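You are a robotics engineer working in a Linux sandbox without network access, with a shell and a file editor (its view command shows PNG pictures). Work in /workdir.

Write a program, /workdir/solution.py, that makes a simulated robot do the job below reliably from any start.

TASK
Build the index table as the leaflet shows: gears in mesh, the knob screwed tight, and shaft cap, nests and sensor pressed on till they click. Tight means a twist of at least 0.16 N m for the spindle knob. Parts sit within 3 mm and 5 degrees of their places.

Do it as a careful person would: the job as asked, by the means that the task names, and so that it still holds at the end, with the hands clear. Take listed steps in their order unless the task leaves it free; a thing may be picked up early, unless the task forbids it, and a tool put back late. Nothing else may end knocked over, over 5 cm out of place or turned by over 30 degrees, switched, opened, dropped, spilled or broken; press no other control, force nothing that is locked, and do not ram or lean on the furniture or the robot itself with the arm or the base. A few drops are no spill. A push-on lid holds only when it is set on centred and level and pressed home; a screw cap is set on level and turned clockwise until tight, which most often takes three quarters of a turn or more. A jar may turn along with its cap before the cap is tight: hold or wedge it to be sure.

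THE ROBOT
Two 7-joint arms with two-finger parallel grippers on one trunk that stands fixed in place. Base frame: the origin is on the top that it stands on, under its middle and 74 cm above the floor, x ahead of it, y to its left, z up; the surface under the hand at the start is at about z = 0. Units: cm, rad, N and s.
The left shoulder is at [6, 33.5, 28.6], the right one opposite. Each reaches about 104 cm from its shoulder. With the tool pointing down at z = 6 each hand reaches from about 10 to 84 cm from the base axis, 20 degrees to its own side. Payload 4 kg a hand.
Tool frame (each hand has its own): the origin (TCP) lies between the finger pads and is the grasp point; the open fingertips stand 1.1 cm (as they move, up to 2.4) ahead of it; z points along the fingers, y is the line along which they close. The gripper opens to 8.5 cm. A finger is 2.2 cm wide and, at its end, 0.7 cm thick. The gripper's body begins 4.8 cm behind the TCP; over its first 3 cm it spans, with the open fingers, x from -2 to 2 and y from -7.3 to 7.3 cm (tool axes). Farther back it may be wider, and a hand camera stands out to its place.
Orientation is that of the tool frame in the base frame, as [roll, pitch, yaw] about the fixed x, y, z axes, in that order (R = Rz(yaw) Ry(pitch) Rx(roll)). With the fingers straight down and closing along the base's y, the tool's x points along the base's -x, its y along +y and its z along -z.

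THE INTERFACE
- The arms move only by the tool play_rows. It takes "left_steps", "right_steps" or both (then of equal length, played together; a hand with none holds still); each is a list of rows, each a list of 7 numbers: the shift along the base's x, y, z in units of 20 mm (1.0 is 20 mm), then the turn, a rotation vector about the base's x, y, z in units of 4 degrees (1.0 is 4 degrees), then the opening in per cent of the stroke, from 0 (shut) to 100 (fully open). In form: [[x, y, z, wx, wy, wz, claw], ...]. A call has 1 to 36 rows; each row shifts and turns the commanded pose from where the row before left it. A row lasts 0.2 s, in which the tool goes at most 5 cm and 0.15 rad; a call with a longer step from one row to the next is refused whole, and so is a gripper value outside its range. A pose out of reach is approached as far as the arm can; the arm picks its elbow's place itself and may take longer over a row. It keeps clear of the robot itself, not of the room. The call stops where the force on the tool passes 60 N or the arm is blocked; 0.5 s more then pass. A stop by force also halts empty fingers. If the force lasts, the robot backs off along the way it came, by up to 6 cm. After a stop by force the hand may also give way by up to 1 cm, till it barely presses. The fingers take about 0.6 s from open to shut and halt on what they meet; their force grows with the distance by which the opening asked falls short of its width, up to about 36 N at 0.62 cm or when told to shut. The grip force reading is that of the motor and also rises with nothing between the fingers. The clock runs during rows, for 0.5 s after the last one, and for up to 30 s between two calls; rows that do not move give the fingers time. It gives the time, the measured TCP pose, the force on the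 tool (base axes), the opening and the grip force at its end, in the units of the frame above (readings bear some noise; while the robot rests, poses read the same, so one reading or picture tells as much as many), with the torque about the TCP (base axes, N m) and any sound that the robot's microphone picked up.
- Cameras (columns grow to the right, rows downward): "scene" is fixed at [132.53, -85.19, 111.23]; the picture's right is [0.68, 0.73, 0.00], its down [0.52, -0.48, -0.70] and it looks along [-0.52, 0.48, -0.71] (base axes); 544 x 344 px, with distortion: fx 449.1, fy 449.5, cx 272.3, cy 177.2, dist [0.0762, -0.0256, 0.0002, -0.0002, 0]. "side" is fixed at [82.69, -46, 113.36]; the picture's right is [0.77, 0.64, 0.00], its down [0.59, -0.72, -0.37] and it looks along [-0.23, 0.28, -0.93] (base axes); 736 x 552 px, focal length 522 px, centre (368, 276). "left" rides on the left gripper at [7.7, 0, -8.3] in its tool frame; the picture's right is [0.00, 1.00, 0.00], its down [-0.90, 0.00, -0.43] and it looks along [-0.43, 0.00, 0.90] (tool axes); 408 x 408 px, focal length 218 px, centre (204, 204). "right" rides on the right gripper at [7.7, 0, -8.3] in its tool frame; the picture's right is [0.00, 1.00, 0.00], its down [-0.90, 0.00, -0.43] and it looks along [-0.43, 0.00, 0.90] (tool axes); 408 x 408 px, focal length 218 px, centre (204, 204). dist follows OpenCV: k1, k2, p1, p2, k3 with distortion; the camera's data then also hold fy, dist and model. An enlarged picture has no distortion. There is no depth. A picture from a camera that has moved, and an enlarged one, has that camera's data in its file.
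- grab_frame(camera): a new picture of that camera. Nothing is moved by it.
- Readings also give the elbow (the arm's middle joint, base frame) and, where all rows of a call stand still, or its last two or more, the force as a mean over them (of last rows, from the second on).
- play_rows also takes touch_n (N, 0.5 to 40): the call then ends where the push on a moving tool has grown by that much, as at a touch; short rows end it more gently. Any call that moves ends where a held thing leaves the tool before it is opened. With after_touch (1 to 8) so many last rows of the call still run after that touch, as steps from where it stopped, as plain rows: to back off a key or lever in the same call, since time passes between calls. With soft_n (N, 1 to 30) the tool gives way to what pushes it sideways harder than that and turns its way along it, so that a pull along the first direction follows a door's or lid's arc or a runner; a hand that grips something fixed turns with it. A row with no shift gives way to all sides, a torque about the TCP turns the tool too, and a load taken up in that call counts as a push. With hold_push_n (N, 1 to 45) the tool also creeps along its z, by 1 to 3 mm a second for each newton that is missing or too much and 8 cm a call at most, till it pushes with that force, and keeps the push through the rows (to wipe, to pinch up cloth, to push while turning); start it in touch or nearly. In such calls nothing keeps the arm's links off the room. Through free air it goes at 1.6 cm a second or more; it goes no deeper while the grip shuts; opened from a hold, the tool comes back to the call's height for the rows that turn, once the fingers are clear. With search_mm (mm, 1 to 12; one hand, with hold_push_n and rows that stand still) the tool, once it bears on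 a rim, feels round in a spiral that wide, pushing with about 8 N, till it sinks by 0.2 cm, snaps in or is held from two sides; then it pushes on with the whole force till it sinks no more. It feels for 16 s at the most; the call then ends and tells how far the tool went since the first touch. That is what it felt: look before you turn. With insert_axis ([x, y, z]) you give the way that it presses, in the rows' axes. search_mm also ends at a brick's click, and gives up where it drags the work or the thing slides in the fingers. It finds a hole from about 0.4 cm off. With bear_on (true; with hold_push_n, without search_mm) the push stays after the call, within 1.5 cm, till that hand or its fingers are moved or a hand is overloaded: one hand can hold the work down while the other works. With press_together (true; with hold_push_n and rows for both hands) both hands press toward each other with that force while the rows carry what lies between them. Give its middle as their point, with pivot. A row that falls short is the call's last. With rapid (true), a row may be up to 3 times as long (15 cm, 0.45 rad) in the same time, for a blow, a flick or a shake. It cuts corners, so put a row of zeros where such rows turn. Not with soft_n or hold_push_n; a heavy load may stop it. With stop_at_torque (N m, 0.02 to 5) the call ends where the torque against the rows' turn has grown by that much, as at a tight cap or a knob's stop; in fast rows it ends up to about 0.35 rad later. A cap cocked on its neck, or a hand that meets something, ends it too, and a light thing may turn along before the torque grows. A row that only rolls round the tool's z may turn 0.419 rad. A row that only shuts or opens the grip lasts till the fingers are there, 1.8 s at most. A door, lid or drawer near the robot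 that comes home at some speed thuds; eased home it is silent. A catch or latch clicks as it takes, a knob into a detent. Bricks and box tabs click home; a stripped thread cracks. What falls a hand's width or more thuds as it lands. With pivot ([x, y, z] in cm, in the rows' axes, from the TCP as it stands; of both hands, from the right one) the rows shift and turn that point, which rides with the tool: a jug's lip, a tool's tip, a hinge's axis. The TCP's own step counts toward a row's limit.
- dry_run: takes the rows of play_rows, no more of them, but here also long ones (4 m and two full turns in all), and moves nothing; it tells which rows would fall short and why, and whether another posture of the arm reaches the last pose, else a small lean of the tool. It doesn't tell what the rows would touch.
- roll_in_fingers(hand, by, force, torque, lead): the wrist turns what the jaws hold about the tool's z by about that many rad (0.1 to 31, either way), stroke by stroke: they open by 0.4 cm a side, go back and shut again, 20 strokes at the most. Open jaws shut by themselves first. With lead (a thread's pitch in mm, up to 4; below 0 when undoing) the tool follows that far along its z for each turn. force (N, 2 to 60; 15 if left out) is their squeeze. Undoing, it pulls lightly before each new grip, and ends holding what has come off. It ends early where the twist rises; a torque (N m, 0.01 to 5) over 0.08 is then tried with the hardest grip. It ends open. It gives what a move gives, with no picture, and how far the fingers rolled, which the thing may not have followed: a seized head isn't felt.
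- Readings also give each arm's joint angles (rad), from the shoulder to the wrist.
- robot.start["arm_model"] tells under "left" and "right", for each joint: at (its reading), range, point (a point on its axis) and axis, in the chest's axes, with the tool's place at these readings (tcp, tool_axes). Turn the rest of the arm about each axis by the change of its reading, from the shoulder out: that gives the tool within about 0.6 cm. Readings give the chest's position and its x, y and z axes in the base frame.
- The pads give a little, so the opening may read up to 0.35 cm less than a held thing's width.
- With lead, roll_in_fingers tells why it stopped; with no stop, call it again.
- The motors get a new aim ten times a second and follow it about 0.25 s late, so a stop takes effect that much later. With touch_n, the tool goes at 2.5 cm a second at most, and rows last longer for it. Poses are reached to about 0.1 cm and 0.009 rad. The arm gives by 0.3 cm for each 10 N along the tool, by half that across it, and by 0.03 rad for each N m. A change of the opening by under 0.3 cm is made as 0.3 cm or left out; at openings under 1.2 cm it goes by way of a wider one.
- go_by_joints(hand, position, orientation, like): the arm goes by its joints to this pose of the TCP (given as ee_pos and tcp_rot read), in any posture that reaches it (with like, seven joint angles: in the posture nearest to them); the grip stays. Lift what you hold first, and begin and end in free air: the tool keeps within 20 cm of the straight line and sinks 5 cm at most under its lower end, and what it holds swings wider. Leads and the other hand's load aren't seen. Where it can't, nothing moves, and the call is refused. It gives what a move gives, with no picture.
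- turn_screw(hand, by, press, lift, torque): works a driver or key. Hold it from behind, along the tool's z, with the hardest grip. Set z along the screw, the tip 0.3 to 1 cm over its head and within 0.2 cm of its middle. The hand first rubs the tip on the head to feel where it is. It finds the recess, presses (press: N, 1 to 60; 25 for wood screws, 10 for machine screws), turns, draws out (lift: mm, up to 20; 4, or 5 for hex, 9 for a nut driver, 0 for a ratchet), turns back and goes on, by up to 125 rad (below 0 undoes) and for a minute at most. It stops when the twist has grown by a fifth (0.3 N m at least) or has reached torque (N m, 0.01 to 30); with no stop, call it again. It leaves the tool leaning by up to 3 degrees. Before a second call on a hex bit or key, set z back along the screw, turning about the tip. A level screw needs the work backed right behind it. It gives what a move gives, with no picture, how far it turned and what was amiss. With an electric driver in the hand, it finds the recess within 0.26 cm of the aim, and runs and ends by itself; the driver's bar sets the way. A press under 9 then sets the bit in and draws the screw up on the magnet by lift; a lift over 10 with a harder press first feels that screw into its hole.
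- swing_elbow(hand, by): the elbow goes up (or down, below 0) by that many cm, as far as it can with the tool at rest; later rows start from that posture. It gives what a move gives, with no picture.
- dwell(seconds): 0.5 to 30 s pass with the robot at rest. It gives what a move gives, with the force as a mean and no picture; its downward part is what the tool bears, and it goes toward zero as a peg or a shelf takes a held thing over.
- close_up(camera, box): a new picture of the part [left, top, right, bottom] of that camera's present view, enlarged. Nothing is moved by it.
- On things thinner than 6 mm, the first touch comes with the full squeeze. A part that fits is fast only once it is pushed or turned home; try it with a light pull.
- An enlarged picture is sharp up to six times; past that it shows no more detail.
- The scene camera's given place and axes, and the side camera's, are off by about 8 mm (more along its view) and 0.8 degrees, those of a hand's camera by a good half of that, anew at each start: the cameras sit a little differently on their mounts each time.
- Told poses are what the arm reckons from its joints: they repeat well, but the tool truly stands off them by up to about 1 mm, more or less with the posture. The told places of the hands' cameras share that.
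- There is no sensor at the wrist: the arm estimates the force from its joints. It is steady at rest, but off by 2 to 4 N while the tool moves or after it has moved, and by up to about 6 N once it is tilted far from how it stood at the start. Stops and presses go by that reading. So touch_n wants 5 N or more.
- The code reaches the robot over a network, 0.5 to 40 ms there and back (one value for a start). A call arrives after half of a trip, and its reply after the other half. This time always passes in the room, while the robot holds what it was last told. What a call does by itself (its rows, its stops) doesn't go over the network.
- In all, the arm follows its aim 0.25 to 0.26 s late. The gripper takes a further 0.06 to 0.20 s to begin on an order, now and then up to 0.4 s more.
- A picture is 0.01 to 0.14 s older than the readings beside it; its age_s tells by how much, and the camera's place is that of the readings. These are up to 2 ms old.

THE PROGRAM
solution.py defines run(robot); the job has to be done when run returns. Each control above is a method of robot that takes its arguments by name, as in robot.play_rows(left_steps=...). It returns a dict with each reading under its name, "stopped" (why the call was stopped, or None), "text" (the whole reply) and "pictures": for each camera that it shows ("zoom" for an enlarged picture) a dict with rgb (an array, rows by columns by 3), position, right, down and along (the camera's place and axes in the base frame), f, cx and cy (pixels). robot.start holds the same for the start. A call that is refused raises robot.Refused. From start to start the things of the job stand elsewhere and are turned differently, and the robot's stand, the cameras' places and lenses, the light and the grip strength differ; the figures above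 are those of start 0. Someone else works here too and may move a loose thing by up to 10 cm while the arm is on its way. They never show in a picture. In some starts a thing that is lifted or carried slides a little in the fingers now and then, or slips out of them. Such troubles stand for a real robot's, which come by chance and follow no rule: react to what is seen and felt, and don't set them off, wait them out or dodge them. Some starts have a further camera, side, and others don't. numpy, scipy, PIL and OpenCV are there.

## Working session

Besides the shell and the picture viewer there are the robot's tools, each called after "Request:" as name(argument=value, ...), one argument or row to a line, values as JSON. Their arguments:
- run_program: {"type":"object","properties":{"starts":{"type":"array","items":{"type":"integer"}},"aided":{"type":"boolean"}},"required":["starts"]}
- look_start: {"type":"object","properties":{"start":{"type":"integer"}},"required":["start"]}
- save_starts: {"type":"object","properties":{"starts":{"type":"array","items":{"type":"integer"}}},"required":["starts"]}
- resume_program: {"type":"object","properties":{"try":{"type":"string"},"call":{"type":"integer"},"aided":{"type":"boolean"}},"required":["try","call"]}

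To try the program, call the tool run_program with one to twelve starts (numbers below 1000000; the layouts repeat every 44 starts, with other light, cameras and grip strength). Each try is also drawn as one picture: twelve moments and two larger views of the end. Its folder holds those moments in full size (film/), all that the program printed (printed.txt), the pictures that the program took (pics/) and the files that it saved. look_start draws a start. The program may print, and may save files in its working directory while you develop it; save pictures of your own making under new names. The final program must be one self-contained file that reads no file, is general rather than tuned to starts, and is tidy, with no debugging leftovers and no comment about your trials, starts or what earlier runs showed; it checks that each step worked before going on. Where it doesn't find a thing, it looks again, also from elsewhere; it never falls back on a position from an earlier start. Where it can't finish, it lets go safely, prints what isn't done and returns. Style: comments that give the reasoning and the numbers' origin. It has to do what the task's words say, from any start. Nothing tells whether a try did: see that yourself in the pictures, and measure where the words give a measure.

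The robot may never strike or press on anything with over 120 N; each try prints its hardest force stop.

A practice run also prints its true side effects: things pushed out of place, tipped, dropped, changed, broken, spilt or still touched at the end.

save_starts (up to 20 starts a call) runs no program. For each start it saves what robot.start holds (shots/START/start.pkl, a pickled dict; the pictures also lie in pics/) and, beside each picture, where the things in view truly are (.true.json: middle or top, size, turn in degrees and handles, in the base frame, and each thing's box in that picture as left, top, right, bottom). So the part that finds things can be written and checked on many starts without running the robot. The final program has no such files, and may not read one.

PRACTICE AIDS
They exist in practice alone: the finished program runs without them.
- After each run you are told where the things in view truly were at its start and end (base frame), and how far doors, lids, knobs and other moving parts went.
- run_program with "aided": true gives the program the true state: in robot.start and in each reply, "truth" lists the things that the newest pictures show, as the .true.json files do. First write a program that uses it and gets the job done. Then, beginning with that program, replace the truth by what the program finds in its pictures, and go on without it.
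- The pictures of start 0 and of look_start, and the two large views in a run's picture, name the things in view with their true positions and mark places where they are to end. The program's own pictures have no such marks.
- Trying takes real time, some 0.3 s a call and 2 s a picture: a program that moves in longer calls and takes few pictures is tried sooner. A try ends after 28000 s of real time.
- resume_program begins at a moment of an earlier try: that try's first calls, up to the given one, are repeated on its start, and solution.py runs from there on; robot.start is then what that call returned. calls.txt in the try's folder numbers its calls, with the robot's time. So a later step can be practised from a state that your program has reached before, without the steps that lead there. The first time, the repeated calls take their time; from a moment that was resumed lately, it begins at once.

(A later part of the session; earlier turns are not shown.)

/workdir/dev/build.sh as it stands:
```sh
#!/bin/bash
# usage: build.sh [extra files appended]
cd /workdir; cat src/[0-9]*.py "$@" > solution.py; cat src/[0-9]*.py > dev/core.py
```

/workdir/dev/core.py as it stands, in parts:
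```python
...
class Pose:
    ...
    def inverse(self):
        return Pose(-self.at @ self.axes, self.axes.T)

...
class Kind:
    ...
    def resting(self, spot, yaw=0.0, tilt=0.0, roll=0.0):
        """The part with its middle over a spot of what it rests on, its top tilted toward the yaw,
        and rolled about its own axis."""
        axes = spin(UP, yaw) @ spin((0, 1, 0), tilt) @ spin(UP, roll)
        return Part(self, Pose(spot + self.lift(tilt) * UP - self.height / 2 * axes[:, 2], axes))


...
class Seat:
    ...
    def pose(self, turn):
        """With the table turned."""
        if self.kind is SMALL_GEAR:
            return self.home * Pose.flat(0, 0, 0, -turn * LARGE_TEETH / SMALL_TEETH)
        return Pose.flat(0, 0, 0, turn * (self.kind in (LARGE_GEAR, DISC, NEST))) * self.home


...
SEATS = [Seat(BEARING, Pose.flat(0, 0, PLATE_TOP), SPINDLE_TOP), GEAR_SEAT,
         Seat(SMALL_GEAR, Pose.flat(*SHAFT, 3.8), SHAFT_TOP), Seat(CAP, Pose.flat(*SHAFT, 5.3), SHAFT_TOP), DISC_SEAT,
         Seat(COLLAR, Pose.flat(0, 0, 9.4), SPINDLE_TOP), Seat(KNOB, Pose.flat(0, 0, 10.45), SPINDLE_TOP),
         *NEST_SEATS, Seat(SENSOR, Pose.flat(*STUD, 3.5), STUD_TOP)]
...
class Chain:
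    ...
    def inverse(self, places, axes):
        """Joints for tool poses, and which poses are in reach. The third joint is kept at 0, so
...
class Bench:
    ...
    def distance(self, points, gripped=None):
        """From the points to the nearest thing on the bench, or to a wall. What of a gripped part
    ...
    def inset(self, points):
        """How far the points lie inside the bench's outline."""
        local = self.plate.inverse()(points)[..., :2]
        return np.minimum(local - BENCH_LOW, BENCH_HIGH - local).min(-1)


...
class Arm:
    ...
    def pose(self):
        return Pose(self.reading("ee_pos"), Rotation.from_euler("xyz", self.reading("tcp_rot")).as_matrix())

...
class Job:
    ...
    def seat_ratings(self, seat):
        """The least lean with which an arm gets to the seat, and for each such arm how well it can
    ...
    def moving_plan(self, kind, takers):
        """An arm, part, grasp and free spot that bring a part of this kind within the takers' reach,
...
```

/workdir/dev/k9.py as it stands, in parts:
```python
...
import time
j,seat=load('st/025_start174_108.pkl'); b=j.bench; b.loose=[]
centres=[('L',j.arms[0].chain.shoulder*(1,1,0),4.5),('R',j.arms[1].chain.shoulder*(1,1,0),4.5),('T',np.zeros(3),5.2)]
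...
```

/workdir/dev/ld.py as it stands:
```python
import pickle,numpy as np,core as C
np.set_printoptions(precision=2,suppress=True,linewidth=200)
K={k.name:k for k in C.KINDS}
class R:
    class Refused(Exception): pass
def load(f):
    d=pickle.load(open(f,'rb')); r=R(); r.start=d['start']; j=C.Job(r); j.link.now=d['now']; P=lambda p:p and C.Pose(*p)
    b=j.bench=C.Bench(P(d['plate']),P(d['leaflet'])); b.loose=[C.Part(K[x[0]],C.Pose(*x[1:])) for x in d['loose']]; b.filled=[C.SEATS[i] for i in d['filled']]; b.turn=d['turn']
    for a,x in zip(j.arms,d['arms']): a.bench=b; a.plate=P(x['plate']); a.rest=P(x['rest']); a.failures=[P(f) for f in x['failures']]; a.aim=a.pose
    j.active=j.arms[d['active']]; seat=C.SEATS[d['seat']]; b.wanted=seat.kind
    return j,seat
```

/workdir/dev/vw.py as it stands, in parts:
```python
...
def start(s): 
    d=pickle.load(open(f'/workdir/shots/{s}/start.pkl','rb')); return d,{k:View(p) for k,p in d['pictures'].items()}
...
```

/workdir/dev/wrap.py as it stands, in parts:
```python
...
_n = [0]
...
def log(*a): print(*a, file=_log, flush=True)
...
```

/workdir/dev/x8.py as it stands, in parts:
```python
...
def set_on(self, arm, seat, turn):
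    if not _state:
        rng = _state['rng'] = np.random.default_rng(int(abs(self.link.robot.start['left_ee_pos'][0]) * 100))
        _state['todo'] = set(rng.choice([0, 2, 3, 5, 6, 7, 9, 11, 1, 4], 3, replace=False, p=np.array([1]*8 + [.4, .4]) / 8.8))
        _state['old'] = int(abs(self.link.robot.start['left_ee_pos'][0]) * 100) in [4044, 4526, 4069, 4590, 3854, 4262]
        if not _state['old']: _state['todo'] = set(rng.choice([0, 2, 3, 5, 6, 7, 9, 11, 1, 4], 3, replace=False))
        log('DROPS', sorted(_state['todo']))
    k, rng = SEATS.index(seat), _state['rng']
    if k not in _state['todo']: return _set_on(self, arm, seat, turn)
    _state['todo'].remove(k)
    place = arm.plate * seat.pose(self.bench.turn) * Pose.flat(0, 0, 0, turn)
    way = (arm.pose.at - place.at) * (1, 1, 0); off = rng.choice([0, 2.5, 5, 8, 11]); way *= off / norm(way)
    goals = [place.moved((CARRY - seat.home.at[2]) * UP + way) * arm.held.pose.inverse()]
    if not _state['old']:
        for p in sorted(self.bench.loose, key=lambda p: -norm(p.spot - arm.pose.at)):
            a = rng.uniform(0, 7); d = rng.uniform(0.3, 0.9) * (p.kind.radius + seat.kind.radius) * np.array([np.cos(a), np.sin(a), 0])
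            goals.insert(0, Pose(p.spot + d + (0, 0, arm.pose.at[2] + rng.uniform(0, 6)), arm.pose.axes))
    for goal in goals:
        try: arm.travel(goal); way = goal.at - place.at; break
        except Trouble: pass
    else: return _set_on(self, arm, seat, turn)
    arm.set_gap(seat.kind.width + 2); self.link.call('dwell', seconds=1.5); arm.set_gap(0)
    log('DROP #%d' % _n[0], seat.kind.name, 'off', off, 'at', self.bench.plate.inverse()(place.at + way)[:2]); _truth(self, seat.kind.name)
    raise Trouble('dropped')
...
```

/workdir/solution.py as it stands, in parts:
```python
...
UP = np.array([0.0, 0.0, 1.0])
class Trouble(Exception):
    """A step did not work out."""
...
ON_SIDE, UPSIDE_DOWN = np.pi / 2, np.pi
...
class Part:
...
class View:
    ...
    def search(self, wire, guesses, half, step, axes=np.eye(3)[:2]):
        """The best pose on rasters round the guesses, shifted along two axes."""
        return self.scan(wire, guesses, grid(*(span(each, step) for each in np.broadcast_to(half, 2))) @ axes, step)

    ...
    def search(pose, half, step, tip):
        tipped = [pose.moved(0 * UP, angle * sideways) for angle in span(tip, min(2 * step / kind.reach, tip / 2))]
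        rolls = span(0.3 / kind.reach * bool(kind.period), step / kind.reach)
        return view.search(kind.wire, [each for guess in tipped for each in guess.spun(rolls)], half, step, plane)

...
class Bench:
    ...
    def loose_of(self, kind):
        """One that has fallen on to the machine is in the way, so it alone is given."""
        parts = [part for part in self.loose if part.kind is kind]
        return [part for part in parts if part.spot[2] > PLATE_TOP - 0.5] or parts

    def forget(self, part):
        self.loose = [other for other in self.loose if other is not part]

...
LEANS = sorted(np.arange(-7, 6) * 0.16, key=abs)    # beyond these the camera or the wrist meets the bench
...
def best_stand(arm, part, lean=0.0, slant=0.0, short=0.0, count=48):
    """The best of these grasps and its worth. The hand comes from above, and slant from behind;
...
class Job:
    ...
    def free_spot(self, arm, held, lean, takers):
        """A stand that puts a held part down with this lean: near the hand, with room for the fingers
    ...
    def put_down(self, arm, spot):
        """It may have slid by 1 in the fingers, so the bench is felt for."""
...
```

```bash
cd /workdir && dev/build.sh dev/wrap.py && python dev/undef.py dev/core.py | tail -3; cd dev && cat /tmp/src_v9/[0-9]*.py > core_old.py && cat > k12.py <<'E'
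import sys,time,importlib,numpy as np
sys.modules['core']=importlib.import_module(sys.argv[1])
from ld import *
rng=np.random.default_rng(int(sys.argv[2]))
ok=n=0
for it in range(int(sys.argv[3])):
    j,seat=load('st/'+['025_start172_417.pkl','025_start174_108.pkl'][it%2]); b=j.bench
    for a in j.arms: a.failures=[]
    kind=[C.NEST,C.NEST,C.COLLAR,C.KNOB,C.BEARING][rng.integers(5)]; seat=next(s for s in C.SEATS if s.kind is kind)
    b.loose=[]; b.filled=b.filled[:C.SEATS.index(seat)]
    cols=np.array([[0,0,4.85]]+[[*a.chain.shoulder[:2],4.3] for a in j.arms])
    def d(p): return min(b.distance(p[None])[0], (np.hypot(*(p[:2]-cols[:,:2]).T)-cols[:,2]).min())
    while True:
        p=b.plate.at+np.r_[rng.normal(size=2)*20,2.0]; h=rng.uniform(0,7); u=np.array([np.cos(h),np.sin(h),0]); v=np.cross(C.UP,u)
        if d(p)<4 or b.inset(p)<3: continue
        for k in range(300):
            p=p+0.1*u
            if min(d(p+kind.radius*u+s*kind.height/2*v) for s in (1,0,-1))<0.1 or b.inset(p)<-2: break
        else: continue
        if b.inset(p)>0 or b.distance((p+kind.radius*u)[None])[0]<1: break
    b.loose=[kind.resting(p*(1,1,0),h+np.pi/2*rng.choice([1,-1]),C.ON_SIDE)]
    t=time.time(); res='none'
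    lean,ratings=j.seat_ratings(seat)
    for sq in (0,.3,.6,.9):
        b.squeeze=sq
        try:
            arm,part,g,s=j.moving_plan(kind,list(ratings)); res='sq %.1f %s ends %d z %s'%(sq,arm.side,abs((g.pose.inverse()*part.pose).axes[1,2])>.7,g.pose.axes[:,2]); break
        except C.Trouble as e: pass
    n+=1; ok+=res!='none'
    print(it,kind.name,p[:2],'pl',b.plate.inverse()(p)[:2],res,'%.0fs'%(time.time()-t),flush=True)
print(ok,'of',n)
E
export OMP_NUM_THREADS=1; (timeout 550 python k12.py core_old 1 30 > /tmp/o.txt 2>&1 &) ; timeout 550 python k12.py core 1 30 > /tmp/n.txt 2>&1; sleep 5; paste <(cut -c1-110 /tmp/n.txt) <(awk '{print "| OLD", ($0~/none/?"none":"ok"), $NF}' /tmp/o.txt); tail -1 /tmp/o.txt
```

```text
unused globals ['run']
unused methods []
long []
0 collar [ 43.96 -15.17] pl [-7.91 19.9 ] sq 0.3 right ends 1 z [ 0.15  0.06 -0.99] 4s	| OLD none 3s
1 nest [40.97 13.68] pl [ 3.33 10.24] none 7s	| OLD none 3s
2 spindle knob [ 14.17 -26.12] pl [ 3.06 -9.89] none 5s	| OLD none 2s
3 collar [32.31  7.6 ] pl [13.75  8.4 ] sq 0.3 left ends 1 z [ 0.  0. -1.] 4s	| OLD ok 2s
4 bearing [ 43.85 -49.36] pl [26.28 19.8 ] sq 0.0 right ends 0 z [ 0.3   0.65 -0.7 ] 1s	| OLD ok 1s
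5 bearing [4.93 4.23] pl [35.48 -8.59] none 4s	| OLD none 2s
6 nest [ 43.52 -30.85] pl [ 7.77 19.46] sq 0.3 right ends 1 z [ 0.12  0.1  -0.99] 2s	| OLD ok 3s
7 nest [29.1  30.71] pl [ -0.33 -10.2 ] sq 0.3 right ends 1 z [ 0.15 -0.06 -0.99] 3s	| OLD none 2s
8 spindle knob [ 14.15 -17.49] pl [-5.57 -9.92] none 6s	| OLD none 2s
9 nest [42.39 12.53] pl [ 3.14 12.05] sq 0.0 left ends 1 z [-0.43 -0.18 -0.89] 1s	| OLD none 3s
10 nest [  8.05 -38.83] pl [ 15.77 -16.01] sq 0.3 right ends 0 z [ 0.23  0.68 -0.7 ] 3s	| OLD ok 2s
11 spindle knob [-4.11  5.42] pl [ 41.03 -15.82] none 4s	| OLD none 3s
12 spindle knob [ 14.24 -17.57] pl [-5.49 -9.82] sq 0.3 left ends 1 z [ 0.  0. -1.] 2s	| OLD none 2s
13 bearing [11.84 30.96] pl [ 11.69 -22.59] sq 0.3 right ends 1 z [-0.49  0.34 -0.8 ] 3s	| OLD none 2s
14 bearing [ 14.79 -13.87] pl [-9.19 -9.27] sq 0.6 left ends 1 z [ 0.06 -0.15 -0.99] 4s	| OLD ok 3s
15 nest [20.75 17.74] pl [14.75 -6.94] sq 0.0 right ends 1 z [ 0.55  0.22 -0.8 ] 2s	| OLD none 2s
16 bearing [ 43.84 -43.14] pl [20.06 19.79] sq 0.3 right ends 1 z [ 0.16 -0.01 -0.99] 3s	| OLD none 2s
17 nest [26.59 12.03] pl [14.66  1.22] sq 0.3 right ends 1 z [ 0.13  0.1  -0.99] 4s	| OLD none 2s
18 spindle knob [ 14.27 -12.89] pl [-10.18  -9.8 ] sq 0.0 left ends 0 z [ 0.03 -0.16 -0.99] 1s	| OLD ok 1s
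19 collar [24.24 24.51] pl [ 7.49 -9.26] sq 0.9 right ends 0 z [ 0.05 -0.15 -0.99] 7s	| OLD ok 3s
20 nest [  1.9  -37.36] pl [ 14.3  -22.15] sq 0.0 right ends 0 z [ 0.69  0.21 -0.7 ] 1s	| OLD ok 1s
21 nest [10.39 37.52] pl [  8.07 -28.25] sq 0.3 left ends 0 z [-0.03 -0.72 -0.7 ] 3s	| OLD ok 1s
22 nest [ 43.54 -45.49] pl [22.41 19.48] sq 0.3 right ends 1 z [ 0.15  0.05 -0.99] 3s	| OLD none 2s
23 nest [63.06 16.9 ] pl [-14.56  23.58] sq 0.6 left ends 0 z [-0.31 -0.08 -0.95] 5s	| OLD ok 3s
24 nest [ 27.62 -11.53] pl [-11.54   3.55] sq 0.3 right ends 0 z [-0.45 -0.56 -0.7 ] 3s	| OLD ok 2s
25 nest [6.83 2.01] pl [35.71 -5.67] sq 0.3 left ends 1 z [-0.59  0.11 -0.8 ] 2s	| OLD none 2s
26 bearing [ 43.86 -18.77] pl [-4.31 19.8 ] sq 0.0 left ends 1 z [ 0.71  0.1  -0.7 ] 1s	| OLD none 3s
27 collar [39.48 35.47] pl [-11.04  -6.22] sq 0.6 left ends 1 z [ 0.01 -0.46 -0.89] 4s	| OLD ok 3s
28 bearing [ 19.49 -37.3 ] pl [14.23 -4.56] sq 0.3 right ends 1 z [-0.48  0.53 -0.7 ] 2s	| OLD none 2s
29 spindle knob [45.12 30.26] pl [-11.33   1.46] sq 0.3 left ends 1 z [-0.64 -0.33 -0.7 ] 3s	| OLD none 3s
25 of 30	| OLD ok 30
12 of 30
```

```bash
cd /workdir && cat > dev/x10.py <<'E'


# ======== dev: lays some parts on their sides against something, then goes on
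_fit2, _st = Job.fit, {}
def _stage(self, seat, rng):
    b = self.bench; kind = b.wanted = seat.kind
    self.search([kind])
    opts = [(*best_stand(arm, part, -0.8), arm, part) for arm in self.arms for part in b.loose_of(kind) if not part.tilt]
    if not opts: raise Trouble('none')
    worth, grasp, arm, part = max(opts, key=lambda o: o[0])
    if worth == -np.inf: raise Trouble('no lean')
    spot = self.free_spot(arm, Part(kind, grasp.pose.inverse() * part.pose), 0.77, self.arms)
    if not spot: raise Trouble('no spot')
    self.take(arm, part, grasp); self.put_down(arm, spot)
    part = b.loose[-1]
    cols = np.array([[0, 0, 4.9]] + [[*a.chain.shoulder[:2], 4.6] for a in self.arms])
    def d(p): return min(b.distance(p[None])[0], (np.hypot(*(p[:2] - cols[:, :2]).T) - cols[:, 2]).min())
    trunk = rng.random() < 0.5
    for it in range(60):
        p = b.plate.at + np.r_[rng.normal(size=2) * 20, 1.0]; h = rng.uniform(0, 7)
        if trunk and it < 30: h = np.arctan2(-p[1], -p[0]) + rng.normal() * 0.05
        u = np.array([np.cos(h), np.sin(h), 0]); v = np.cross(UP, u)
        if d(p) < 4 or b.inset(p) < 3: continue
        for k in range(400):
            p = p + 0.1 * u
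            if min(d(p + kind.radius * u + s * kind.height / 2 * v) for s in (1, 0, -1)) < 0.25 or b.inset(p) < 1: break
        else: continue
        if b.inset(p) < 1.2: continue
        target = kind.resting(p * (1, 1, 0), h + np.pi / 2, ON_SIDE)
        b.squeeze = 0.3
        for short, slant, lean, arm in product((0, 0.7, -0.7), (0, 7, -7), LEANS, self.arms):
            w, there = best_stand(arm, target, lean, slant, short, ends=True)
            if w == -np.inf: continue
            w, here = best_stand(arm, part, lean, 0, short, ends=True)
            if w == -np.inf: continue
            log('STAGE take by ends', kind.name, 'lean', lean, 'short', short, 'to', p)
            self.take(arm, part, here); log('   gap', arm.gap); self.put_down(arm, there)
            b.forget(b.loose[-1]); self.lost_at = target.spot; b.squeeze = 0
            log('STAGED #%d' % _n[0], kind.name, p, 'plate', b.plate.inverse()(p)[:2]); return
    b.squeeze = 0; log('STAGE no target')
def fit(self, seat):
    if not _st:
        rng = _st['rng'] = np.random.default_rng(int(abs(self.link.robot.start['left_ee_pos'][0]) * 100))
        _st['todo'] = set(rng.choice([0, 2, 3, 5, 6, 10, 11], 3, replace=False)); log('STAGES', sorted(_st['todo']))
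    k = SEATS.index(seat)
    if k in _st['todo']:
        _st['todo'].remove(k)
        try: _stage(self, seat, _st['rng'])
        except Trouble as t: log('STAGE failed', t); self.bench.squeeze = 0
        return False
    return _fit2(self, seat)
Job.fit = fit
_take = Job.take
def take(self, arm, part, grasp):
    held = Part(part.kind, grasp.pose.inverse() * part.pose)
    log('  take', arm.side, part.kind.name, part.spot, 'tilt %.1f' % part.tilt, 'ENDS' * bool(abs(held.pose.axes[1, 2]) > 0.7), 'sq', self.bench.squeeze)
    _take(self, arm, part, grasp)
Job.take = take
E
dev/build.sh dev/wrap.py dev/x10.py && python -c "import ast;ast.parse(open('solution.py').read())"
```

```text
(no output)
```

Request:
run_program(
  starts=[258,200,203,207,211,219],
)

```text
start 258: the program ran to its end; ended at 1212 s after 535 calls; force stops 0; side effects: none; picture: runs/034_start258/film.png
truly, at the start (base frame, cm): bearing middle [8.4, -66.7, 0.5], turned -137.0 degrees; large gear middle [32.4, -66.4, 2.6], turned -164.0 degrees; small gear middle [18.9, -70.1, 0.7], turned 18.0 degrees; index disc middle [40.4, 7.5, 1.2], turned 4.0 degrees; collar middle [37.5, -38.3, 0.5], turned -118.0 degrees; shaft cap middle [12.0, -38.9, 0.7], turned 41.0 degrees; spindle knob middle [22.8, -53.3, 1.0], turned 67.0 degrees; position sensor middle [38.2, -43.9, 2.3], turned 12.0 degrees; workpiece nest middle [39.5, -7.5, 0.9], turned -44.0 degrees; workpiece nest middle [4.4, -17.7, 0.9], turned -123.0 degrees; workpiece nest middle [28.4, 21.9, 0.9], turned -99.0 degrees; workpiece nest middle [40.0, -17.9, 0.9], turned 35.0 degrees; leaflet middle [56.8, -28.0, 13.3], turned -91.0 degrees
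truly, at the end (base frame, cm): bearing middle [24.0, -23.0, 3.5], turned -89.0 degrees; large gear middle [24.0, -23.0, 6.6], turned -89.0 degrees; small gear middle [24.0, -30.4, 4.5], turned 115.0 degrees; index disc middle [24.0, -22.9, 8.2], turned 1.0 degrees; collar middle [24.0, -23.0, 9.8], turned 60.0 degrees; shaft cap middle [24.0, -30.3, 6.0], turned 75.0 degrees; spindle knob middle [24.0, -23.0, 11.5], turned 56.0 degrees; position sensor middle [18.0, -15.5, 5.9], turned 113.0 degrees; workpiece nest middle [23.9, -17.6, 8.7], turned -66.0 degrees; workpiece nest middle [18.7, -23.0, 8.7], turned 3.0 degrees; workpiece nest middle [24.1, -28.2, 8.7], turned -156.0 degrees; workpiece nest middle [29.3, -22.8, 8.7], turned 53.0 degrees
The index table is built.
real 1624 cpu 148 rss 218

start 200: the program ran to its end; ended at 1498 s after 557 calls; force stops 0; side effects: none; picture: runs/034_start200/film.png
truly, at the start (base frame, cm): bearing middle [75.2, -2.3, 0.5], turned -174.0 degrees; large gear middle [91.6, -5.5, 2.6], turned 61.0 degrees; small gear middle [54.6, 6.6, 0.7], turned -136.0 degrees; index disc middle [29.4, 2.3, 1.2], turned 111.0 degrees; collar middle [73.6, -18.1, 0.5], turned 95.0 degrees; shaft cap middle [79.9, 8.0, 0.7], turned 157.0 degrees; spindle knob middle [67.5, 6.1, 1.0], turned -141.0 degrees; position sensor middle [75.0, -27.7, 2.3], turned 137.0 degrees; workpiece nest middle [18.7, -24.1, 0.9], turned -64.0 degrees; workpiece nest middle [21.2, -13.3, 0.9], turned 15.0 degrees; workpiece nest middle [35.4, -32.9, 0.9], turned -65.0 degrees; workpiece nest middle [12.5, 11.1, 0.9], turned 169.0 degrees; leaflet middle [57.0, 26.6, 13.3], turned -3.0 degrees
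truly, at the end (base frame, cm): bearing middle [53.0, -6.0, 3.5], turned 87.0 degrees; large gear middle [53.0, -6.0, 6.6], turned 0.0 degrees; small gear middle [60.4, -6.0, 4.5], turned 103.0 degrees; index disc middle [29.4, 2.3, 1.2], turned 111.0 degrees; collar middle [73.6, -18.1, 0.5], turned 95.0 degrees; shaft cap middle [66.6, -8.7, 1.3], turned -7.0 degrees; spindle knob middle [67.5, 6.1, 1.0], turned -141.0 degrees; position sensor middle [75.0, -27.7, 2.3], turned 137.0 degrees; workpiece nest middle [18.7, -24.1, 0.9], turned -64.0 degrees; workpiece nest middle [21.2, -13.3, 0.9], turned 15.0 degrees; workpiece nest middle [35.4, -32.9, 0.9], turned -65.0 degrees; workpiece nest middle [12.5, 11.1, 0.9], turned 169.0 degrees; leaflet middle [57.0, 26.6, 13.3], turned -3.0 degrees
Not done: fitting the shaft cap, fitting the index disc, fitting the collar, fitting the spindle knob, fitting the nest, fitting the nest, fitting the nest, fitting the nest, fitting the position sensor.
real 2485 cpu 818 rss 296

start 203: the program ran to its end; ended at 1012 s after 292 calls; force stops 0; side effects: none; picture: runs/034_start203/film.png
truly, at the start (base frame, cm): bearing middle [76.8, -11.3, 0.5], turned 8.0 degrees; large gear middle [94.6, -7.8, 2.6], turned -163.0 degrees; small gear middle [75.3, 6.0, 0.7], turned -58.0 degrees; index disc middle [34.6, 2.4, 1.2], turned 151.0 degrees; collar middle [53.3, 6.9, 0.5], turned 71.0 degrees; shaft cap middle [69.9, 6.5, 0.7], turned 92.0 degrees; spindle knob middle [62.6, -18.1, 1.0], turned -93.0 degrees; position sensor middle [74.3, -20.3, 2.3], turned 70.0 degrees; workpiece nest middle [48.2, -22.7, 0.9], turned 94.0 degrees; workpiece nest middle [35.9, -28.7, 0.9], turned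 146.0 degrees; workpiece nest middle [39.2, -14.4, 0.9], turned -48.0 degrees; workpiece nest middle [25.3, -22.2, 0.9], turned 152.0 degrees; leaflet middle [51.2, 26.8, 13.3], turned 2.0 degrees
truly, at the end (base frame, cm): bearing middle [36.4, -3.2, 1.3], turned 145.0 degrees; large gear middle [94.6, -7.8, 2.6], turned -163.0 degrees; small gear middle [75.3, 6.0, 0.7], turned -58.0 degrees; index disc middle [34.6, 2.4, 1.2], turned 151.0 degrees; collar middle [53.3, 6.9, 0.5], turned 71.0 degrees; shaft cap middle [69.9, 6.5, 0.7], turned 92.0 degrees; spindle knob middle [62.6, -18.1, 1.0], turned -93.0 degrees; position sensor middle [74.3, -20.3, 2.3], turned 70.0 degrees; workpiece nest middle [48.2, -22.7, 0.9], turned 94.0 degrees; workpiece nest middle [35.9, -28.7, 0.9], turned 146.0 degrees; workpiece nest middle [39.2, -14.4, 0.9], turned -48.0 degrees; workpiece nest middle [25.3, -22.2, 0.9], turned 152.0 degrees; leaflet middle [51.2, 26.8, 13.3], turned 2.0 degrees
Not done: fitting the bearing, fitting the large gear, fitting the small gear, fitting the shaft cap, fitting the index disc, fitting the collar, fitting the spindle knob, fitting the nest, fitting the nest, fitting the nest, fitting the nest, fitting the position sensor.
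real 1554 cpu 553 rss 218

start 207: the program ran to its end; ended at 1475 s after 556 calls; force stops 0; side effects: none; picture: runs/034_start207/film.png
truly, at the start (base frame, cm): bearing middle [14.8, 21.3, 0.5], turned -126.0 degrees; large gear middle [38.0, -14.3, 2.6], turned -62.0 degrees; small gear middle [7.4, 15.3, 0.7], turned 0.0 degrees; index disc middle [37.0, 42.6, 1.2], turned -95.0 degrees; collar middle [24.7, 1.2, 0.5], turned -32.0 degrees; shaft cap middle [22.8, -9.8, 0.7], turned 141.0 degrees; spindle knob middle [15.4, 5.9, 1.0], turned 21.0 degrees; position sensor middle [21.6, -18.2, 2.3], turned 96.0 degrees; workpiece nest middle [10.6, 58.5, 0.9], turned -98.0 degrees; workpiece nest middle [45.1, 58.4, 0.9], turned 99.0 degrees; workpiece nest middle [18.7, 36.7, 0.9], turned 44.0 degrees; workpiece nest middle [20.0, 59.9, 0.9], turned 98.0 degrees; leaflet middle [60.1, 25.3, 13.3], turned -96.0 degrees
truly, at the end (base frame, cm): bearing middle [29.1, 22.0, 3.5], turned -137.0 degrees; large gear middle [29.0, 22.0, 6.6], turned -1.0 degrees; small gear middle [29.0, 14.6, 4.5], turned 69.0 degrees; index disc middle [29.1, 22.0, 8.2], turned 180.0 degrees; collar middle [29.0, 22.0, 9.8], turned 73.0 degrees; shaft cap middle [29.0, 14.7, 6.0], turned 155.0 degrees; spindle knob middle [29.0, 22.0, 11.5], turned -150.0 degrees; position sensor middle [23.0, 29.5, 5.9], turned 177.0 degrees; workpiece nest middle [23.8, 22.0, 8.7], turned 75.0 degrees; workpiece nest middle [34.4, 22.0, 8.7], turned 46.0 degrees; workpiece nest middle [29.0, 16.7, 8.7], turned -85.0 degrees; workpiece nest middle [29.1, 27.3, 8.7], turned -15.0 degrees
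The index table is built.
real 2226 cpu 372 rss 317

start 211: the program ran to its end; ended at 690 s after 246 calls; force stops 0; side effects: none; picture: runs/034_start211/film.png
truly, at the start (base frame, cm): bearing middle [13.8, 8.9, 0.5], turned -3.0 degrees; large gear middle [23.4, -24.7, 2.6], turned -114.0 degrees; small gear middle [43.0, 9.5, 0.7], turned -15.0 degrees; index disc middle [32.0, 45.8, 1.2], turned 6.0 degrees; collar middle [42.5, 28.1, 0.5], turned 160.0 degrees; shaft cap middle [23.5, -5.9, 0.7], turned -6.0 degrees; spindle knob middle [15.2, 20.1, 1.0], turned -165.0 degrees; position sensor middle [40.2, -24.9, 2.3], turned 163.0 degrees; workpiece nest middle [19.9, 48.2, 0.9], turned -83.0 degrees; workpiece nest middle [44.5, 67.6, 0.9], turned -9.0 degrees; workpiece nest middle [25.0, 67.6, 0.9], turned 114.0 degrees; workpiece nest middle [22.1, 59.5, 0.9], turned -124.0 degrees; leaflet middle [58.2, 31.3, 13.3], turned -87.0 degrees
truly, at the end (base frame, cm): bearing middle [10.5, 61.6, 1.7], turned -90.0 degrees; large gear middle [23.4, -24.7, 2.6], turned -114.0 degrees; small gear middle [43.0, 9.5, 0.7], turned -15.0 degrees; index disc middle [32.0, 45.8, 1.2], turned 6.0 degrees; collar middle [42.5, 28.1, 0.5], turned 160.0 degrees; shaft cap middle [23.5, -5.9, 0.7], turned -6.0 degrees; spindle knob middle [15.2, 20.1, 1.0], turned -165.0 degrees; position sensor middle [40.2, -24.9, 2.3], turned 163.0 degrees; workpiece nest middle [19.9, 48.2, 0.9], turned -83.0 degrees; workpiece nest middle [44.5, 67.6, 0.9], turned -9.0 degrees; workpiece nest middle [25.0, 67.6, 0.9], turned 114.0 degrees; workpiece nest middle [22.1, 59.5, 0.9], turned -124.0 degrees
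Not done: fitting the bearing, fitting the large gear, fitting the small gear, fitting the shaft cap, fitting the index disc, fitting the collar, fitting the spindle knob, fitting the nest, fitting the nest, fitting the nest, fitting the nest, fitting the position sensor.
real 1152 cpu 385 rss 218

start 219: the program ran to its end; ended at 969 s after 400 calls; force stops 0; side effects: none; picture: runs/034_start219/film.png
truly, at the start (base frame, cm): bearing middle [19.5, 11.7, 0.5], turned -116.0 degrees; large gear middle [27.0, -13.4, 2.6], turned 160.0 degrees; small gear middle [21.5, 29.2, 0.7], turned -18.0 degrees; index disc middle [69.9, 39.3, 1.2], turned 99.0 degrees; collar middle [50.4, 14.6, 0.5], turned 150.0 degrees; shaft cap middle [10.5, 3.5, 0.7], turned 8.0 degrees; spindle knob middle [11.8, -15.2, 1.0], turned -57.0 degrees; position sensor middle [33.5, 5.5, 2.3], turned 28.0 degrees; workpiece nest middle [48.2, 39.8, 0.9], turned -66.0 degrees; workpiece nest middle [45.4, 53.9, 0.9], turned 117.0 degrees; workpiece nest middle [51.8, 29.3, 0.9], turned 82.0 degrees; workpiece nest middle [53.8, 61.6, 0.9], turned -61.0 degrees; leaflet middle [58.6, 2.3, 13.3], turned -136.0 degrees
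truly, at the end (base frame, cm): bearing middle [36.1, 23.3, 3.5], turned -112.0 degrees; large gear middle [36.1, 23.3, 6.6], turned 134.0 degrees; small gear middle [30.9, 18.2, 4.5], turned -57.0 degrees; index disc middle [36.1, 23.3, 8.2], turned 45.0 degrees; collar middle [36.1, 23.3, 9.8], turned 179.0 degrees; shaft cap middle [30.9, 18.2, 6.0], turned -15.0 degrees; spindle knob middle [36.1, 23.3, 11.5], turned 23.0 degrees; position sensor middle [37.1, 32.9, 5.9], turned -160.0 degrees; workpiece nest middle [39.8, 27.0, 8.7], turned -67.0 degrees; workpiece nest middle [39.8, 19.5, 8.7], turned 64.0 degrees; workpiece nest middle [32.4, 27.1, 8.7], turned 37.0 degrees; workpiece nest middle [32.3, 19.6, 8.7], turned -85.0 degrees
The index table is built.
real 1273 cpu 114 rss 218
```

```bash
cd /workdir && for s in 200 203 211; do echo "=== $s"; grep -v "blob\|STEP\|search_top\|match_\|find_\|hold #\|peg" runs/034_start$s/dev.txt | cut -c1-170 | uniq -c | awk '{$1=($1>1?"x"$1:"");print}' | head -48; done
```

```text
=== 200
 STAGES [np.int64(0), np.int64(2), np.int64(3)]
 take right bearing [75.04 -2.33 -0. ] tilt 0.0 sq 0
 #89 t=179.7 play_rows {'touch_n': 6} stopped in row 11 (right hand): the force on the tool changed by as much as was asked; the commanded pose now lies on the row's li
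 STAGE take by ends bearing lean 0.0 short 0 to [ 24.81 -14.55 1. ]
 take left bearing [ 42.38 -24.47 0. ] tilt 1.6 ENDS sq 0.3
 gap 1.01
 #102 t=213.6 play_rows {'touch_n': 6} stopped in row 11 (left hand): the force on the tool changed by as much as was asked; the commanded pose now lies on the row's li
 STAGED #104 bearing [ 24.81 -14.55 1. ] plate [-28.09 -8.49]
 take left bearing [ 24.77 -14.56 0. ] tilt 1.6 ENDS sq 0
 take left bearing [ 45.33 -24.65 0. ] tilt 1.6 sq 0
 TROUBLE the bearing isn't where it was
 take right bearing [ 45.46 -24.6 0. ] tilt 1.6 sq 0.0
 TROUBLE the bearing isn't where it was
 take left bearing [ 45.34 -24.44 0. ] tilt 1.6 sq 0.0
 TROUBLE the bearing has to be taken another way
 take right bearing [ 45.4 -24.68 0. ] tilt 1.6 sq 0.0
 TROUBLE the bearing isn't where it was
 take left bearing [ 45.31 -24.48 0. ] tilt 1.6 sq 0.0
 REFUSED go_by_joints it found no way there; nothing moved
 #183 t=660.5 play_rows {'touch_n': 6} stopped in row 11 (left hand): the force on the tool changed by as much as was asked; the commanded pose now lies on the row's li
 take right bearing [21.42 17.41 0. ] tilt 0.0 sq 0.0
 take right large gear [91.37 -5.33 -0. ] tilt 0.0 sq 0
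 REFUSED go_by_joints it found no way there; nothing moved
 #225 t=739.8 play_rows {'touch_n': 6} stopped in row 11 (right hand): the force on the tool changed by as much as was asked; the commanded pose now lies on the row's l
 take right large gear [ 60.39 -27.54 0. ] tilt 0.0 sq 0
 take left small gear [54.49 6.52 0. ] tilt 0.0 sq 0
 #259 t=811.4 play_rows {'touch_n': 6} stopped in row 11 (left hand): the force on the tool changed by as much as was asked; the commanded pose now lies on the row's li
 STAGE take by ends small gear lean 0.16 short 0 to [38.12 6.32 1. ]
 take left small gear [24.53 20.59 0. ] tilt 1.6 ENDS sq 0.3
 STAGE failed the small gear isn't where it was
 take right small gear [24.47 20.69 0. ] tilt 1.6 ENDS sq 0
 TROUBLE the small gear isn't where it was
 take left small gear [24.36 20.52 0. ] tilt 1.6 ENDS sq 0.0
 take left small gear [ 33.41 -18.57 0. ] tilt 1.6 sq 0.0
 #315 t=1045.1 play_rows {'touch_n': 6} stopped in row 11 (left hand): the force on the tool changed by as much as was asked; the commanded pose now lies on the row's l
 take right small gear [ 57.48 -24.56 0. ] tilt 0.0 sq 0.0
 take right shaft cap [79.78 7.96 -0. ] tilt 0.0 sq 0
 #345 t=1109.0 play_rows {'touch_n': 6} stopped in row 10 (right hand): the force on the tool changed by as much as was asked; the commanded pose now lies on the row's
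 STAGE take by ends shaft cap lean 0.16 short 0.7 to [66.57 -8.62 1. ]
 take right shaft cap [ 60.4 -24.56 0. ] tilt 1.6 ENDS sq 0.3
 gap 1.39
 #357 t=1134.5 play_rows {'touch_n': 6} stopped in row 11 (right hand): the force on the tool changed by as much as was asked; the commanded pose now lies on the row's
 STAGED #359 shaft cap [66.57 -8.62 1. ] plate [13.66 -2.56]
 take right shaft cap [65.84 -8.66 3. ] tilt 1.6 sq 0
 TROUBLE the shaft cap isn't where it was
 take left shaft cap [65.92 -8.43 3. ] tilt 1.7 sq 0.0
 TROUBLE the shaft cap isn't where it was
x2 TROUBLE the shaft cap can't be found
=== 203
 STAGES [np.int64(0), np.int64(6), np.int64(10)]
 take left bearing [ 76.68 -11.31 -0. ] tilt 0.0 sq 0
 #61 t=120.6 play_rows {'touch_n': 6} stopped in row 11 (left hand): the force on the tool changed by as much as was asked; the commanded pose now lies on the row's lin
 STAGE take by ends bearing lean 0.0 short 0 to [25.7 -0.75 1. ]
 take right bearing [21.4 14.51 0. ] tilt 1.6 ENDS sq 0.3
 gap 0.99
 #76 t=161.8 play_rows {'touch_n': 6} stopped in row 11 (right hand): the force on the tool changed by as much as was asked; the commanded pose now lies on the row's li
 STAGED #78 bearing [25.7 -0.75 1. ] plate [-27.22 5.24]
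 take left bearing [24.8 -0.59 0. ] tilt 1.6 ENDS sq 0
 #92 t=220.0 play_rows {'touch_n': 6} stopped in row 11 (left hand): the force on the tool changed by as much as was asked; the commanded pose now lies on the row's lin
 take left bearing [15.4 -6.47 0. ] tilt 1.6 sq 0
 TROUBLE the bearing isn't where it was
 take right bearing [15.37 -6.04 -0. ] tilt 1.6 sq 0.0
 TROUBLE the bearing isn't where it was
 take left bearing [15.32 -6.09 -0. ] tilt 1.6 sq 0.0
 take right bearing [ 27.45 -12.48 0. ] tilt 1.6 sq 0.0
 TROUBLE the bearing isn't where it was
 take left bearing [ 27.17 -12.74 0. ] tilt 1.6 sq 0.0
 TROUBLE the bearing isn't where it was
 take right bearing [ 27.2 -12.7 0. ] tilt 1.6 sq 0.0
 TROUBLE the bearing isn't where it was
 take left bearing [ 27.12 -12.65 0. ] tilt 1.6 sq 0.0
 #181 t=613.5 play_rows {'touch_n': 6} stopped in row 11 (left hand): the force on the tool changed by as much as was asked; the commanded pose now lies on the row's li
 take left bearing [ 3.39 -15.48 0. ] tilt 1.6 sq 0.0
 TROUBLE the bearing isn't where it was
 take left bearing [ 2.97 -15.64 0. ] tilt 1.6 sq 0.0
 #212 t=704.8 play_rows {'touch_n': 6} stopped in row 11 (left hand): the force on the tool changed by as much as was asked; the commanded pose now lies on the row's li
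 take left bearing [18.41 5.51 0. ] tilt 1.6 sq 0.0
 TROUBLE the bearing isn't where it was
 take right bearing [18.23 5.6 0. ] tilt 1.6 sq 0.0
 #259 t=927.5 play_rows {'touch_n': 6} stopped in row 11 (right hand): the force on the tool changed by as much as was asked; the commanded pose now lies on the row's l
 take right bearing [ 45.5 -30.41 0. ] tilt 1.6 sq 0.0
 TROUBLE the bearing isn't where it was
 take right bearing [ 45.44 -30.4 0. ] tilt 1.6 sq 0.0
 #277 t=979.9 play_rows {'touch_n': 6} stopped in row 11 (right hand): the force on the tool changed by as much as was asked; the commanded pose now lies on the row's l
 take left bearing [ 60.38 -30.44 0. ] tilt 1.6 sq 0.0
 #289 t=1006.5 go_by_joints {'hand': 'left'} heard: thud | stopped (left hand): the held thing left the tool; the commanded pose is now the measured one
 TROUBLE the left arm was stopped on its way: stopped (left hand): the held thing left the tool; the commanded pose is now the measured one
=== 211
 STAGES [np.int64(0), np.int64(5), np.int64(11)]
 take right bearing [13.79 9. 0. ] tilt 0.0 sq 0
 #102 t=162.1 play_rows {'touch_n': 6} stopped in row 11 (right hand): the force on the tool changed by as much as was asked; the commanded pose now lies on the row's l
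 STAGE take by ends bearing lean 0.8 short 0.7 to [33.6 33.31 1. ]
 take left bearing [ 34.29 -36.45 0. ] tilt 1.6 ENDS sq 0.3
 gap 1.01
 #118 t=199.1 play_rows {'touch_n': 6} stopped in row 11 (left hand): the force on the tool changed by as much as was asked; the commanded pose now lies on the row's li
 STAGED #120 bearing [33.6 33.31 1. ] plate [-11.28 4.61]
 TROUBLE no arm can take the bearing
 take left bearing [33.86 33.92 0. ] tilt 1.6 ENDS sq 0.3
 take left bearing [34.54 62.64 0. ] tilt 1.6 sq 0.3
 TROUBLE the bearing isn't where it was
 take left bearing [33.96 61.78 0. ] tilt 1.6 sq 0.3
 TROUBLE the bearing isn't where it was
 take left bearing [33.97 61.76 0. ] tilt 1.6 sq 0.3
 TROUBLE the bearing isn't where it was
 take left bearing [33.82 61.62 0. ] tilt 1.6 sq 0.3
 TROUBLE the bearing isn't where it was
 take left bearing [33.94 61.74 0. ] tilt 1.6 sq 0.3
 TROUBLE the bearing isn't where it was
 take left bearing [33.96 61.79 -0. ] tilt 1.6 ENDS sq 0.3
 #201 t=584.2 play_rows {'touch_n': 6} stopped in row 11 (left hand): the force on the tool changed by as much as was asked; the commanded pose now lies on the row's li
 take left bearing [10.54 62.58 0. ] tilt 1.6 sq 0.3
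 TROUBLE the bearing has to be taken another way
 take left bearing [10.4 61.61 0. ] tilt 1.6 sq 0.3
 TROUBLE the bearing has to be taken another way
 take left bearing [10.53 61.64 0. ] tilt 1.6 sq 0.3
 TROUBLE the bearing isn't where it was
 take left bearing [10.39 61.64 0. ] tilt 1.6 sq 0.3
 TROUBLE the bearing has to be taken another way
 take left bearing [10.56 61.64 0. ] tilt 1.6 sq 0.3
 TROUBLE the bearing has to be taken another way
 take left bearing [10.42 61.63 0. ] tilt 1.6 sq 0.3
 TROUBLE the bearing has to be taken another way
 take left bearing [10.53 61.65 0. ] tilt 1.6 sq 0.3
 TROUBLE the bearing isn't where it was
```

```bash
cd /workdir && sed -n 150,345p src/20_vision.py
```

```text
        field_ = np.pad(cos2 + 1j * sin2, 1)
        best = (-np.inf, guesses[0])
        for guess in guesses:
            placed = self.place(wire, guess)
            placed = placed[self.shown(placed)]
            if len(placed) < 8:
                continue
            normal = self.across(placed)[2] @ (1, -1j)
            pixels = np.clip(self.pixel(placed[:, 0] + shifts[:, None]), -1, self.size).round().astype(int) + 1
            score = (field_[pixels[..., 1], pixels[..., 0]] * normal ** 2).real.mean(1)
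            if score.max() > best[0]:
                best = (score.max(), guess.moved(shifts[score.argmax()]))
        return best[1]

    def refine(self, wire, pose, spread, frame=np.eye(3)):
        """A pose fitted to the edges. spread is how far it may be off: a shift, then a turn, in
        the frame's axes. A robust loss drops samples that caught a shadow or a glint."""
        spread, values = np.array(spread, float), np.zeros(6)

        def moved(trial):
            return pose.moved(frame @ trial[:3], frame @ trial[3:])

        for reach in (5, 3, 2):
            placed = self.place(wire, moved(values))
            pixels, normal, found = self.edges(placed, reach)
            use = found & self.shown(placed)
            points = moved(values).inverse()(placed[use, 0])

            def misfit(trial):
                errors = ((self.pixel(moved(trial)(points)) - pixels[use]) * normal[use]).sum(1) * 4 / reach
                return np.r_[np.sign(errors) * np.sqrt(np.log1p(errors ** 2)), trial / spread]

            values = least_squares(misfit, values, x_scale=spread, max_nfev=12).x
        return moved(values)


def in_sight(eye, points, balls, solids):
    """Whether the lines from the eye to the points miss all balls (x, y, z, radius) and solids."""
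    rays = points - eye
    length = norm(rays)
    rays = (rays / length[:, None]).astype(np.float32)
    centres = (balls[:, :3] - eye).astype(np.float32)
    outside = (centres ** 2).sum(1) - balls[:, 3] ** 2
    ahead = rays @ centres[outside > 0].T
    free = ~((ahead > np.sqrt(outside[outside > 0])) & (ahead < length[:, None] + balls[outside > 0, 3])).any(1)
    for solid in solids:
        rate = rays @ solid[:, :3].T
        meets = (solid[:, 3] - solid[:, :3] @ eye) / np.where(np.abs(rate) < 1e-9, 1e-9, rate)
        enters, leaves = np.where(rate < 0, meets, 0).max(1), np.where(rate >= 0, meets, np.inf).min(1)
        free &= ~((enters < leaves) & (enters < length - 0.3))
    return free


def match_upright(view, kind, guess, half):
    """An upright part's pose on the level of the guess and within half of it."""
    pose, turns = guess, (0.0,)
    if kind is SMALL_GEAR:
        turns = np.arange(6) * kind.period / 6
    if kind is LARGE_GEAR:      # its teeth first, then the tooth that the square points at
        pitch = 2 * np.pi / LARGE_TEETH
        pose = view.search(RIMS[kind], [pose], half, 0.25)
        pose = view.search(kind.wire, pose.spun(np.arange(6) * pitch / 6), min(half, 0.7), 0.1)
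        pose = view.search(square(1.0, 5.1), pose.spun(np.arange(LARGE_TEETH // 4) * pitch), 0.2, 0.1)
        half, turns = 0.2, span(pitch / 6, pitch / 6)
    if kind is DISC:            # its rim first, then the turn of the pegs and the square
        pose = view.search(RIMS[kind], [pose], half, 0.2)
        half, turns = 0.3, np.arange(60) * kind.period / 60
    pose = view.search(kind.wire, pose.spun(turns), half, 0.1)
    return view.refine(kind.wire, pose, (0.3, 0.3, FIXED, FIXED, FIXED, 0.1 if kind.period else FIXED))


def match_fallen(view, kind, guess, half):
    """A small fallen part's pose on the level of the guess and within half of it. Unless the guess
    lies flat, its heading may be off by 0.5 and its tilt by 0.1."""
    part = Part(kind, guess)
    level, free = part.spot[2], not part.flat
    for half, step, turn, roll in ((half, 0.15, 0.5, kind.period / 3), (0.2, 0.05, 0.1, kind.period / 9)):
        turns = product(part.yaw + span(turn * free, turn / 4), [part.tilt], part.roll + np.unique((-roll, 0, roll)))
        poses = [kind.resting(part.spot, *angles).pose for angles in turns]
        part = Part(kind, view.search(kind.all_round, poses, half, step))
    for tip in (0.03, 0.0):     # a change of tilt takes it off its level, so it is put back and fitted again
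        spread = np.maximum((0.1, 0.1, 0, 0.05 * free, tip * free, 0.05), FIXED)
        part = Part(kind, view.refine(kind.all_round, part.pose, spread, spin(UP, part.yaw)))
        part = kind.resting(np.r_[part.spot[:2], level], part.yaw, part.tilt, part.roll)
    return part.pose


def match_leaning(view, kind, guess, half):
    """The pose of a wide part that leans or lies on something, within half of the guess as the
    camera sees it. Its rims tell its tilt and, by their size, its distance; then its turn is found."""
    pose = Pose(guess.at)
    sight = (pose.at - view.pose.at) / norm(pose.at - view.pose.at)
    for half, step, tip in ((half, 0.35, 0.45), (0.45, 0.15, 0.12), (0.2, 0.1, 0.04)):
        poses = [pose.moved(0 * UP, turn) for turn in grid(span(tip, tip / 3), span(tip, tip / 3), [0.0])]
        shifts = grid(span(half, step), span(half, step), span(8 * step, 4 * step))
        pose = view.scan(RIMS[kind], poses, shifts @ np.vstack([view.pose.axes.T[:2], sight]), step)
    return view.refine(kind.wire, match_upright(view, kind, pose, 0.25), (0.3, 0.3, 0.5, 0.05, 0.05, 0.05))


def likeness(view, part):
    """How well a part fits the picture: 0 if its colour is wrong."""
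    coloured = view.sample(view.coloured(part.kind.colour), part.face()).mean() > 0.4
    return coloured * view.support(part.wire, part.pose)


def match_part(view, guess, half):
    """A part like the guess as the picture shows it, and how well it fits."""
    match = match_upright if not guess.tilt else match_leaning if guess.kind.wide else match_fallen
    part = Part(guess.kind, match(view, guess.kind, guess.pose, half))
    return part, likeness(view, part)


def edge_count(view, part):
    """Of all that shows of a part, the samples that lie on an edge less those that don't."""
    wire = part.kind.all_round
    return view.shown(view.place(wire, part.pose)).sum() * (2 * view.support(wire, part.pose) - 1)


def convincing(view, part):
    """Seen edge on, a grey part is a mere oblong, and corners of the robot, the leaflet or the machine
    fit that with a count of up to 50. So it has to do better, or have bench or shadow all round it."""
    if part.flat or part.kind.colour != "grey" or edge_count(view, part) > 60:
        return True
    halo = Pose(part.middle, view.pose.axes)(ring(part.kind.reach + 0.3, 0)[:, 0])
    bare = view.coloured("bench") | (view.smooth.max(-1) < DARK)
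    return (view.sample(bare, halo) & view.sees(halo)).mean() > 0.7


def match_best(view, guesses, half):
    """Of several ways for a part to lie, the one that explains the most edges, and how well it fits.
    The first guess and those with the top up start 10 ahead, as some parts have both ends alike."""
    matches = [match_part(view, guess, half) for guess in guesses]
    counts = [edge_count(view, part) + 10 * (k == 0) + 10 * (part.tilt < 1) if fit else -np.inf
              for k, (part, fit) in enumerate(matches)]
    return matches[np.argmax(counts)]


def match_again(view, part):
    """A known part in a nearer picture; None if it isn't there. A glint may wash out its colour.
    One that has fallen over may have settled at another tilt, or have been seen the wrong way round."""
    if not part.tilt:
        pose = match_upright(view, part.kind, part.pose, 0.8)
        return Part(part.kind, pose) if view.support(part.wire, pose) > SURE - 0.05 else None
    guesses = [part]
    if not part.kind.wide:
        guesses += [part.kind.resting(part.spot, part.yaw, part.tilt + over) for over in (0.2, -0.2) if not part.flat]
        guesses += [guess.flipped() for guess in guesses]
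    seen, fit = match_best(view, guesses, 0.8)
    return seen if fit > SURE - 0.15 else None


def match_seated(view, guess):
    """A part on its post, where it may be caught up to 2.2 too high, and how well it fits."""
    kind = guess.kind
    poses = guess.pose.spun(span(min(kind.period / 2, 0.23), 0.1 / kind.radius))
    pose = view.scan(kind.wire, poses, grid(span(0.1, 0.1), span(0.1, 0.1), np.arange(-0.3, 2.3, 0.1)), 0.07)
    pose = view.refine(kind.wire, pose, (0.05, 0.05, 0.2, FIXED, FIXED, 0.05 if kind.period else FIXED))
    return Part(kind, pose), likeness(view, Part(kind, pose))


def match_table(view, plate, filled):
    """The table's turn from the plate's axes, and how well that fits. The large gear tells it or,
    once the disc hides that, the pegs and the nests on them."""
    if DISC_SEAT in filled:
        nests = [placed_wire(NEST.wire, seat.home) for seat in filled if seat.kind is NEST]
        wire = np.vstack([placed_wire(PEG_TOPS, DISC_SEAT.home), *nests])
        pose = view.search(wire, plate.spun(span(np.pi, 0.015)), 0.1, 0.1)
        pose = view.refine(wire, pose, (0.05, 0.05, 0.1, FIXED, FIXED, 0.05))
    else:
        wire, pose = LARGE_GEAR.wire, match_upright(view, LARGE_GEAR, plate * GEAR_SEAT.home, 0.1)
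    return wrap(pose.yaw - plate.yaw), view.support(wire, pose)


def match_held(view, tool, held):
    """A held part's pose in the tool's frame, and how well it fits. Between the pads it can slide
    by about 1, tip, and roll a little. A slide along the line of sight only changes its size in
    the picture, so several distances are tried; the nearer a fit is to the known hold, the likelier.
    The pads centre it sideways, but the camera's place is known only to about 0.1."""
    kind, expected, sideways = held.kind, tool * held.pose, tool.axes[:, 1]
    sight = tool(held.middle) - view.pose.at
    plane = np.array([sight, np.cross(sight, sideways)]) / norm(sight)

    def search(pose, half, step, tip):
        tipped = [pose.moved(0 * UP, angle * sideways) for angle in span(tip, min(2 * step / kind.reach, tip / 2))]
        rolls = span(0.3 / kind.reach * bool(kind.period), step / kind.reach)
        return view.search(kind.wire, [each for guess in tipped for each in guess.spun(rolls)], half, step, plane)

    coarse = max(0.025 * kind.reach, 0.07)
    starts = [search(expected.moved(farther * plane[0]), (0, 1.2), coarse, 0.35) for farther in span(1.2, 0.4)]
    starts = [view.search(kind.wire, [each], 0.15, 0.4 * coarse, [plane[1], sideways]) for each in [expected, *starts]]
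    spread = (0.2, 0.05, 0.1, 0.005, 0.05, 0.1 if kind.period else FIXED)
    fits = [view.refine(kind.wire, search(start, 0.15, 0.4 * coarse, 0.04), spread, tool.axes) for start in starts]
    pose = max(fits, key=lambda pose: view.support(kind.wire, pose) - 0.15 * np.tanh(3 * norm(pose.at - expected.at)))
    return tool.inverse() * pose, view.support(kind.wire, pose)
```

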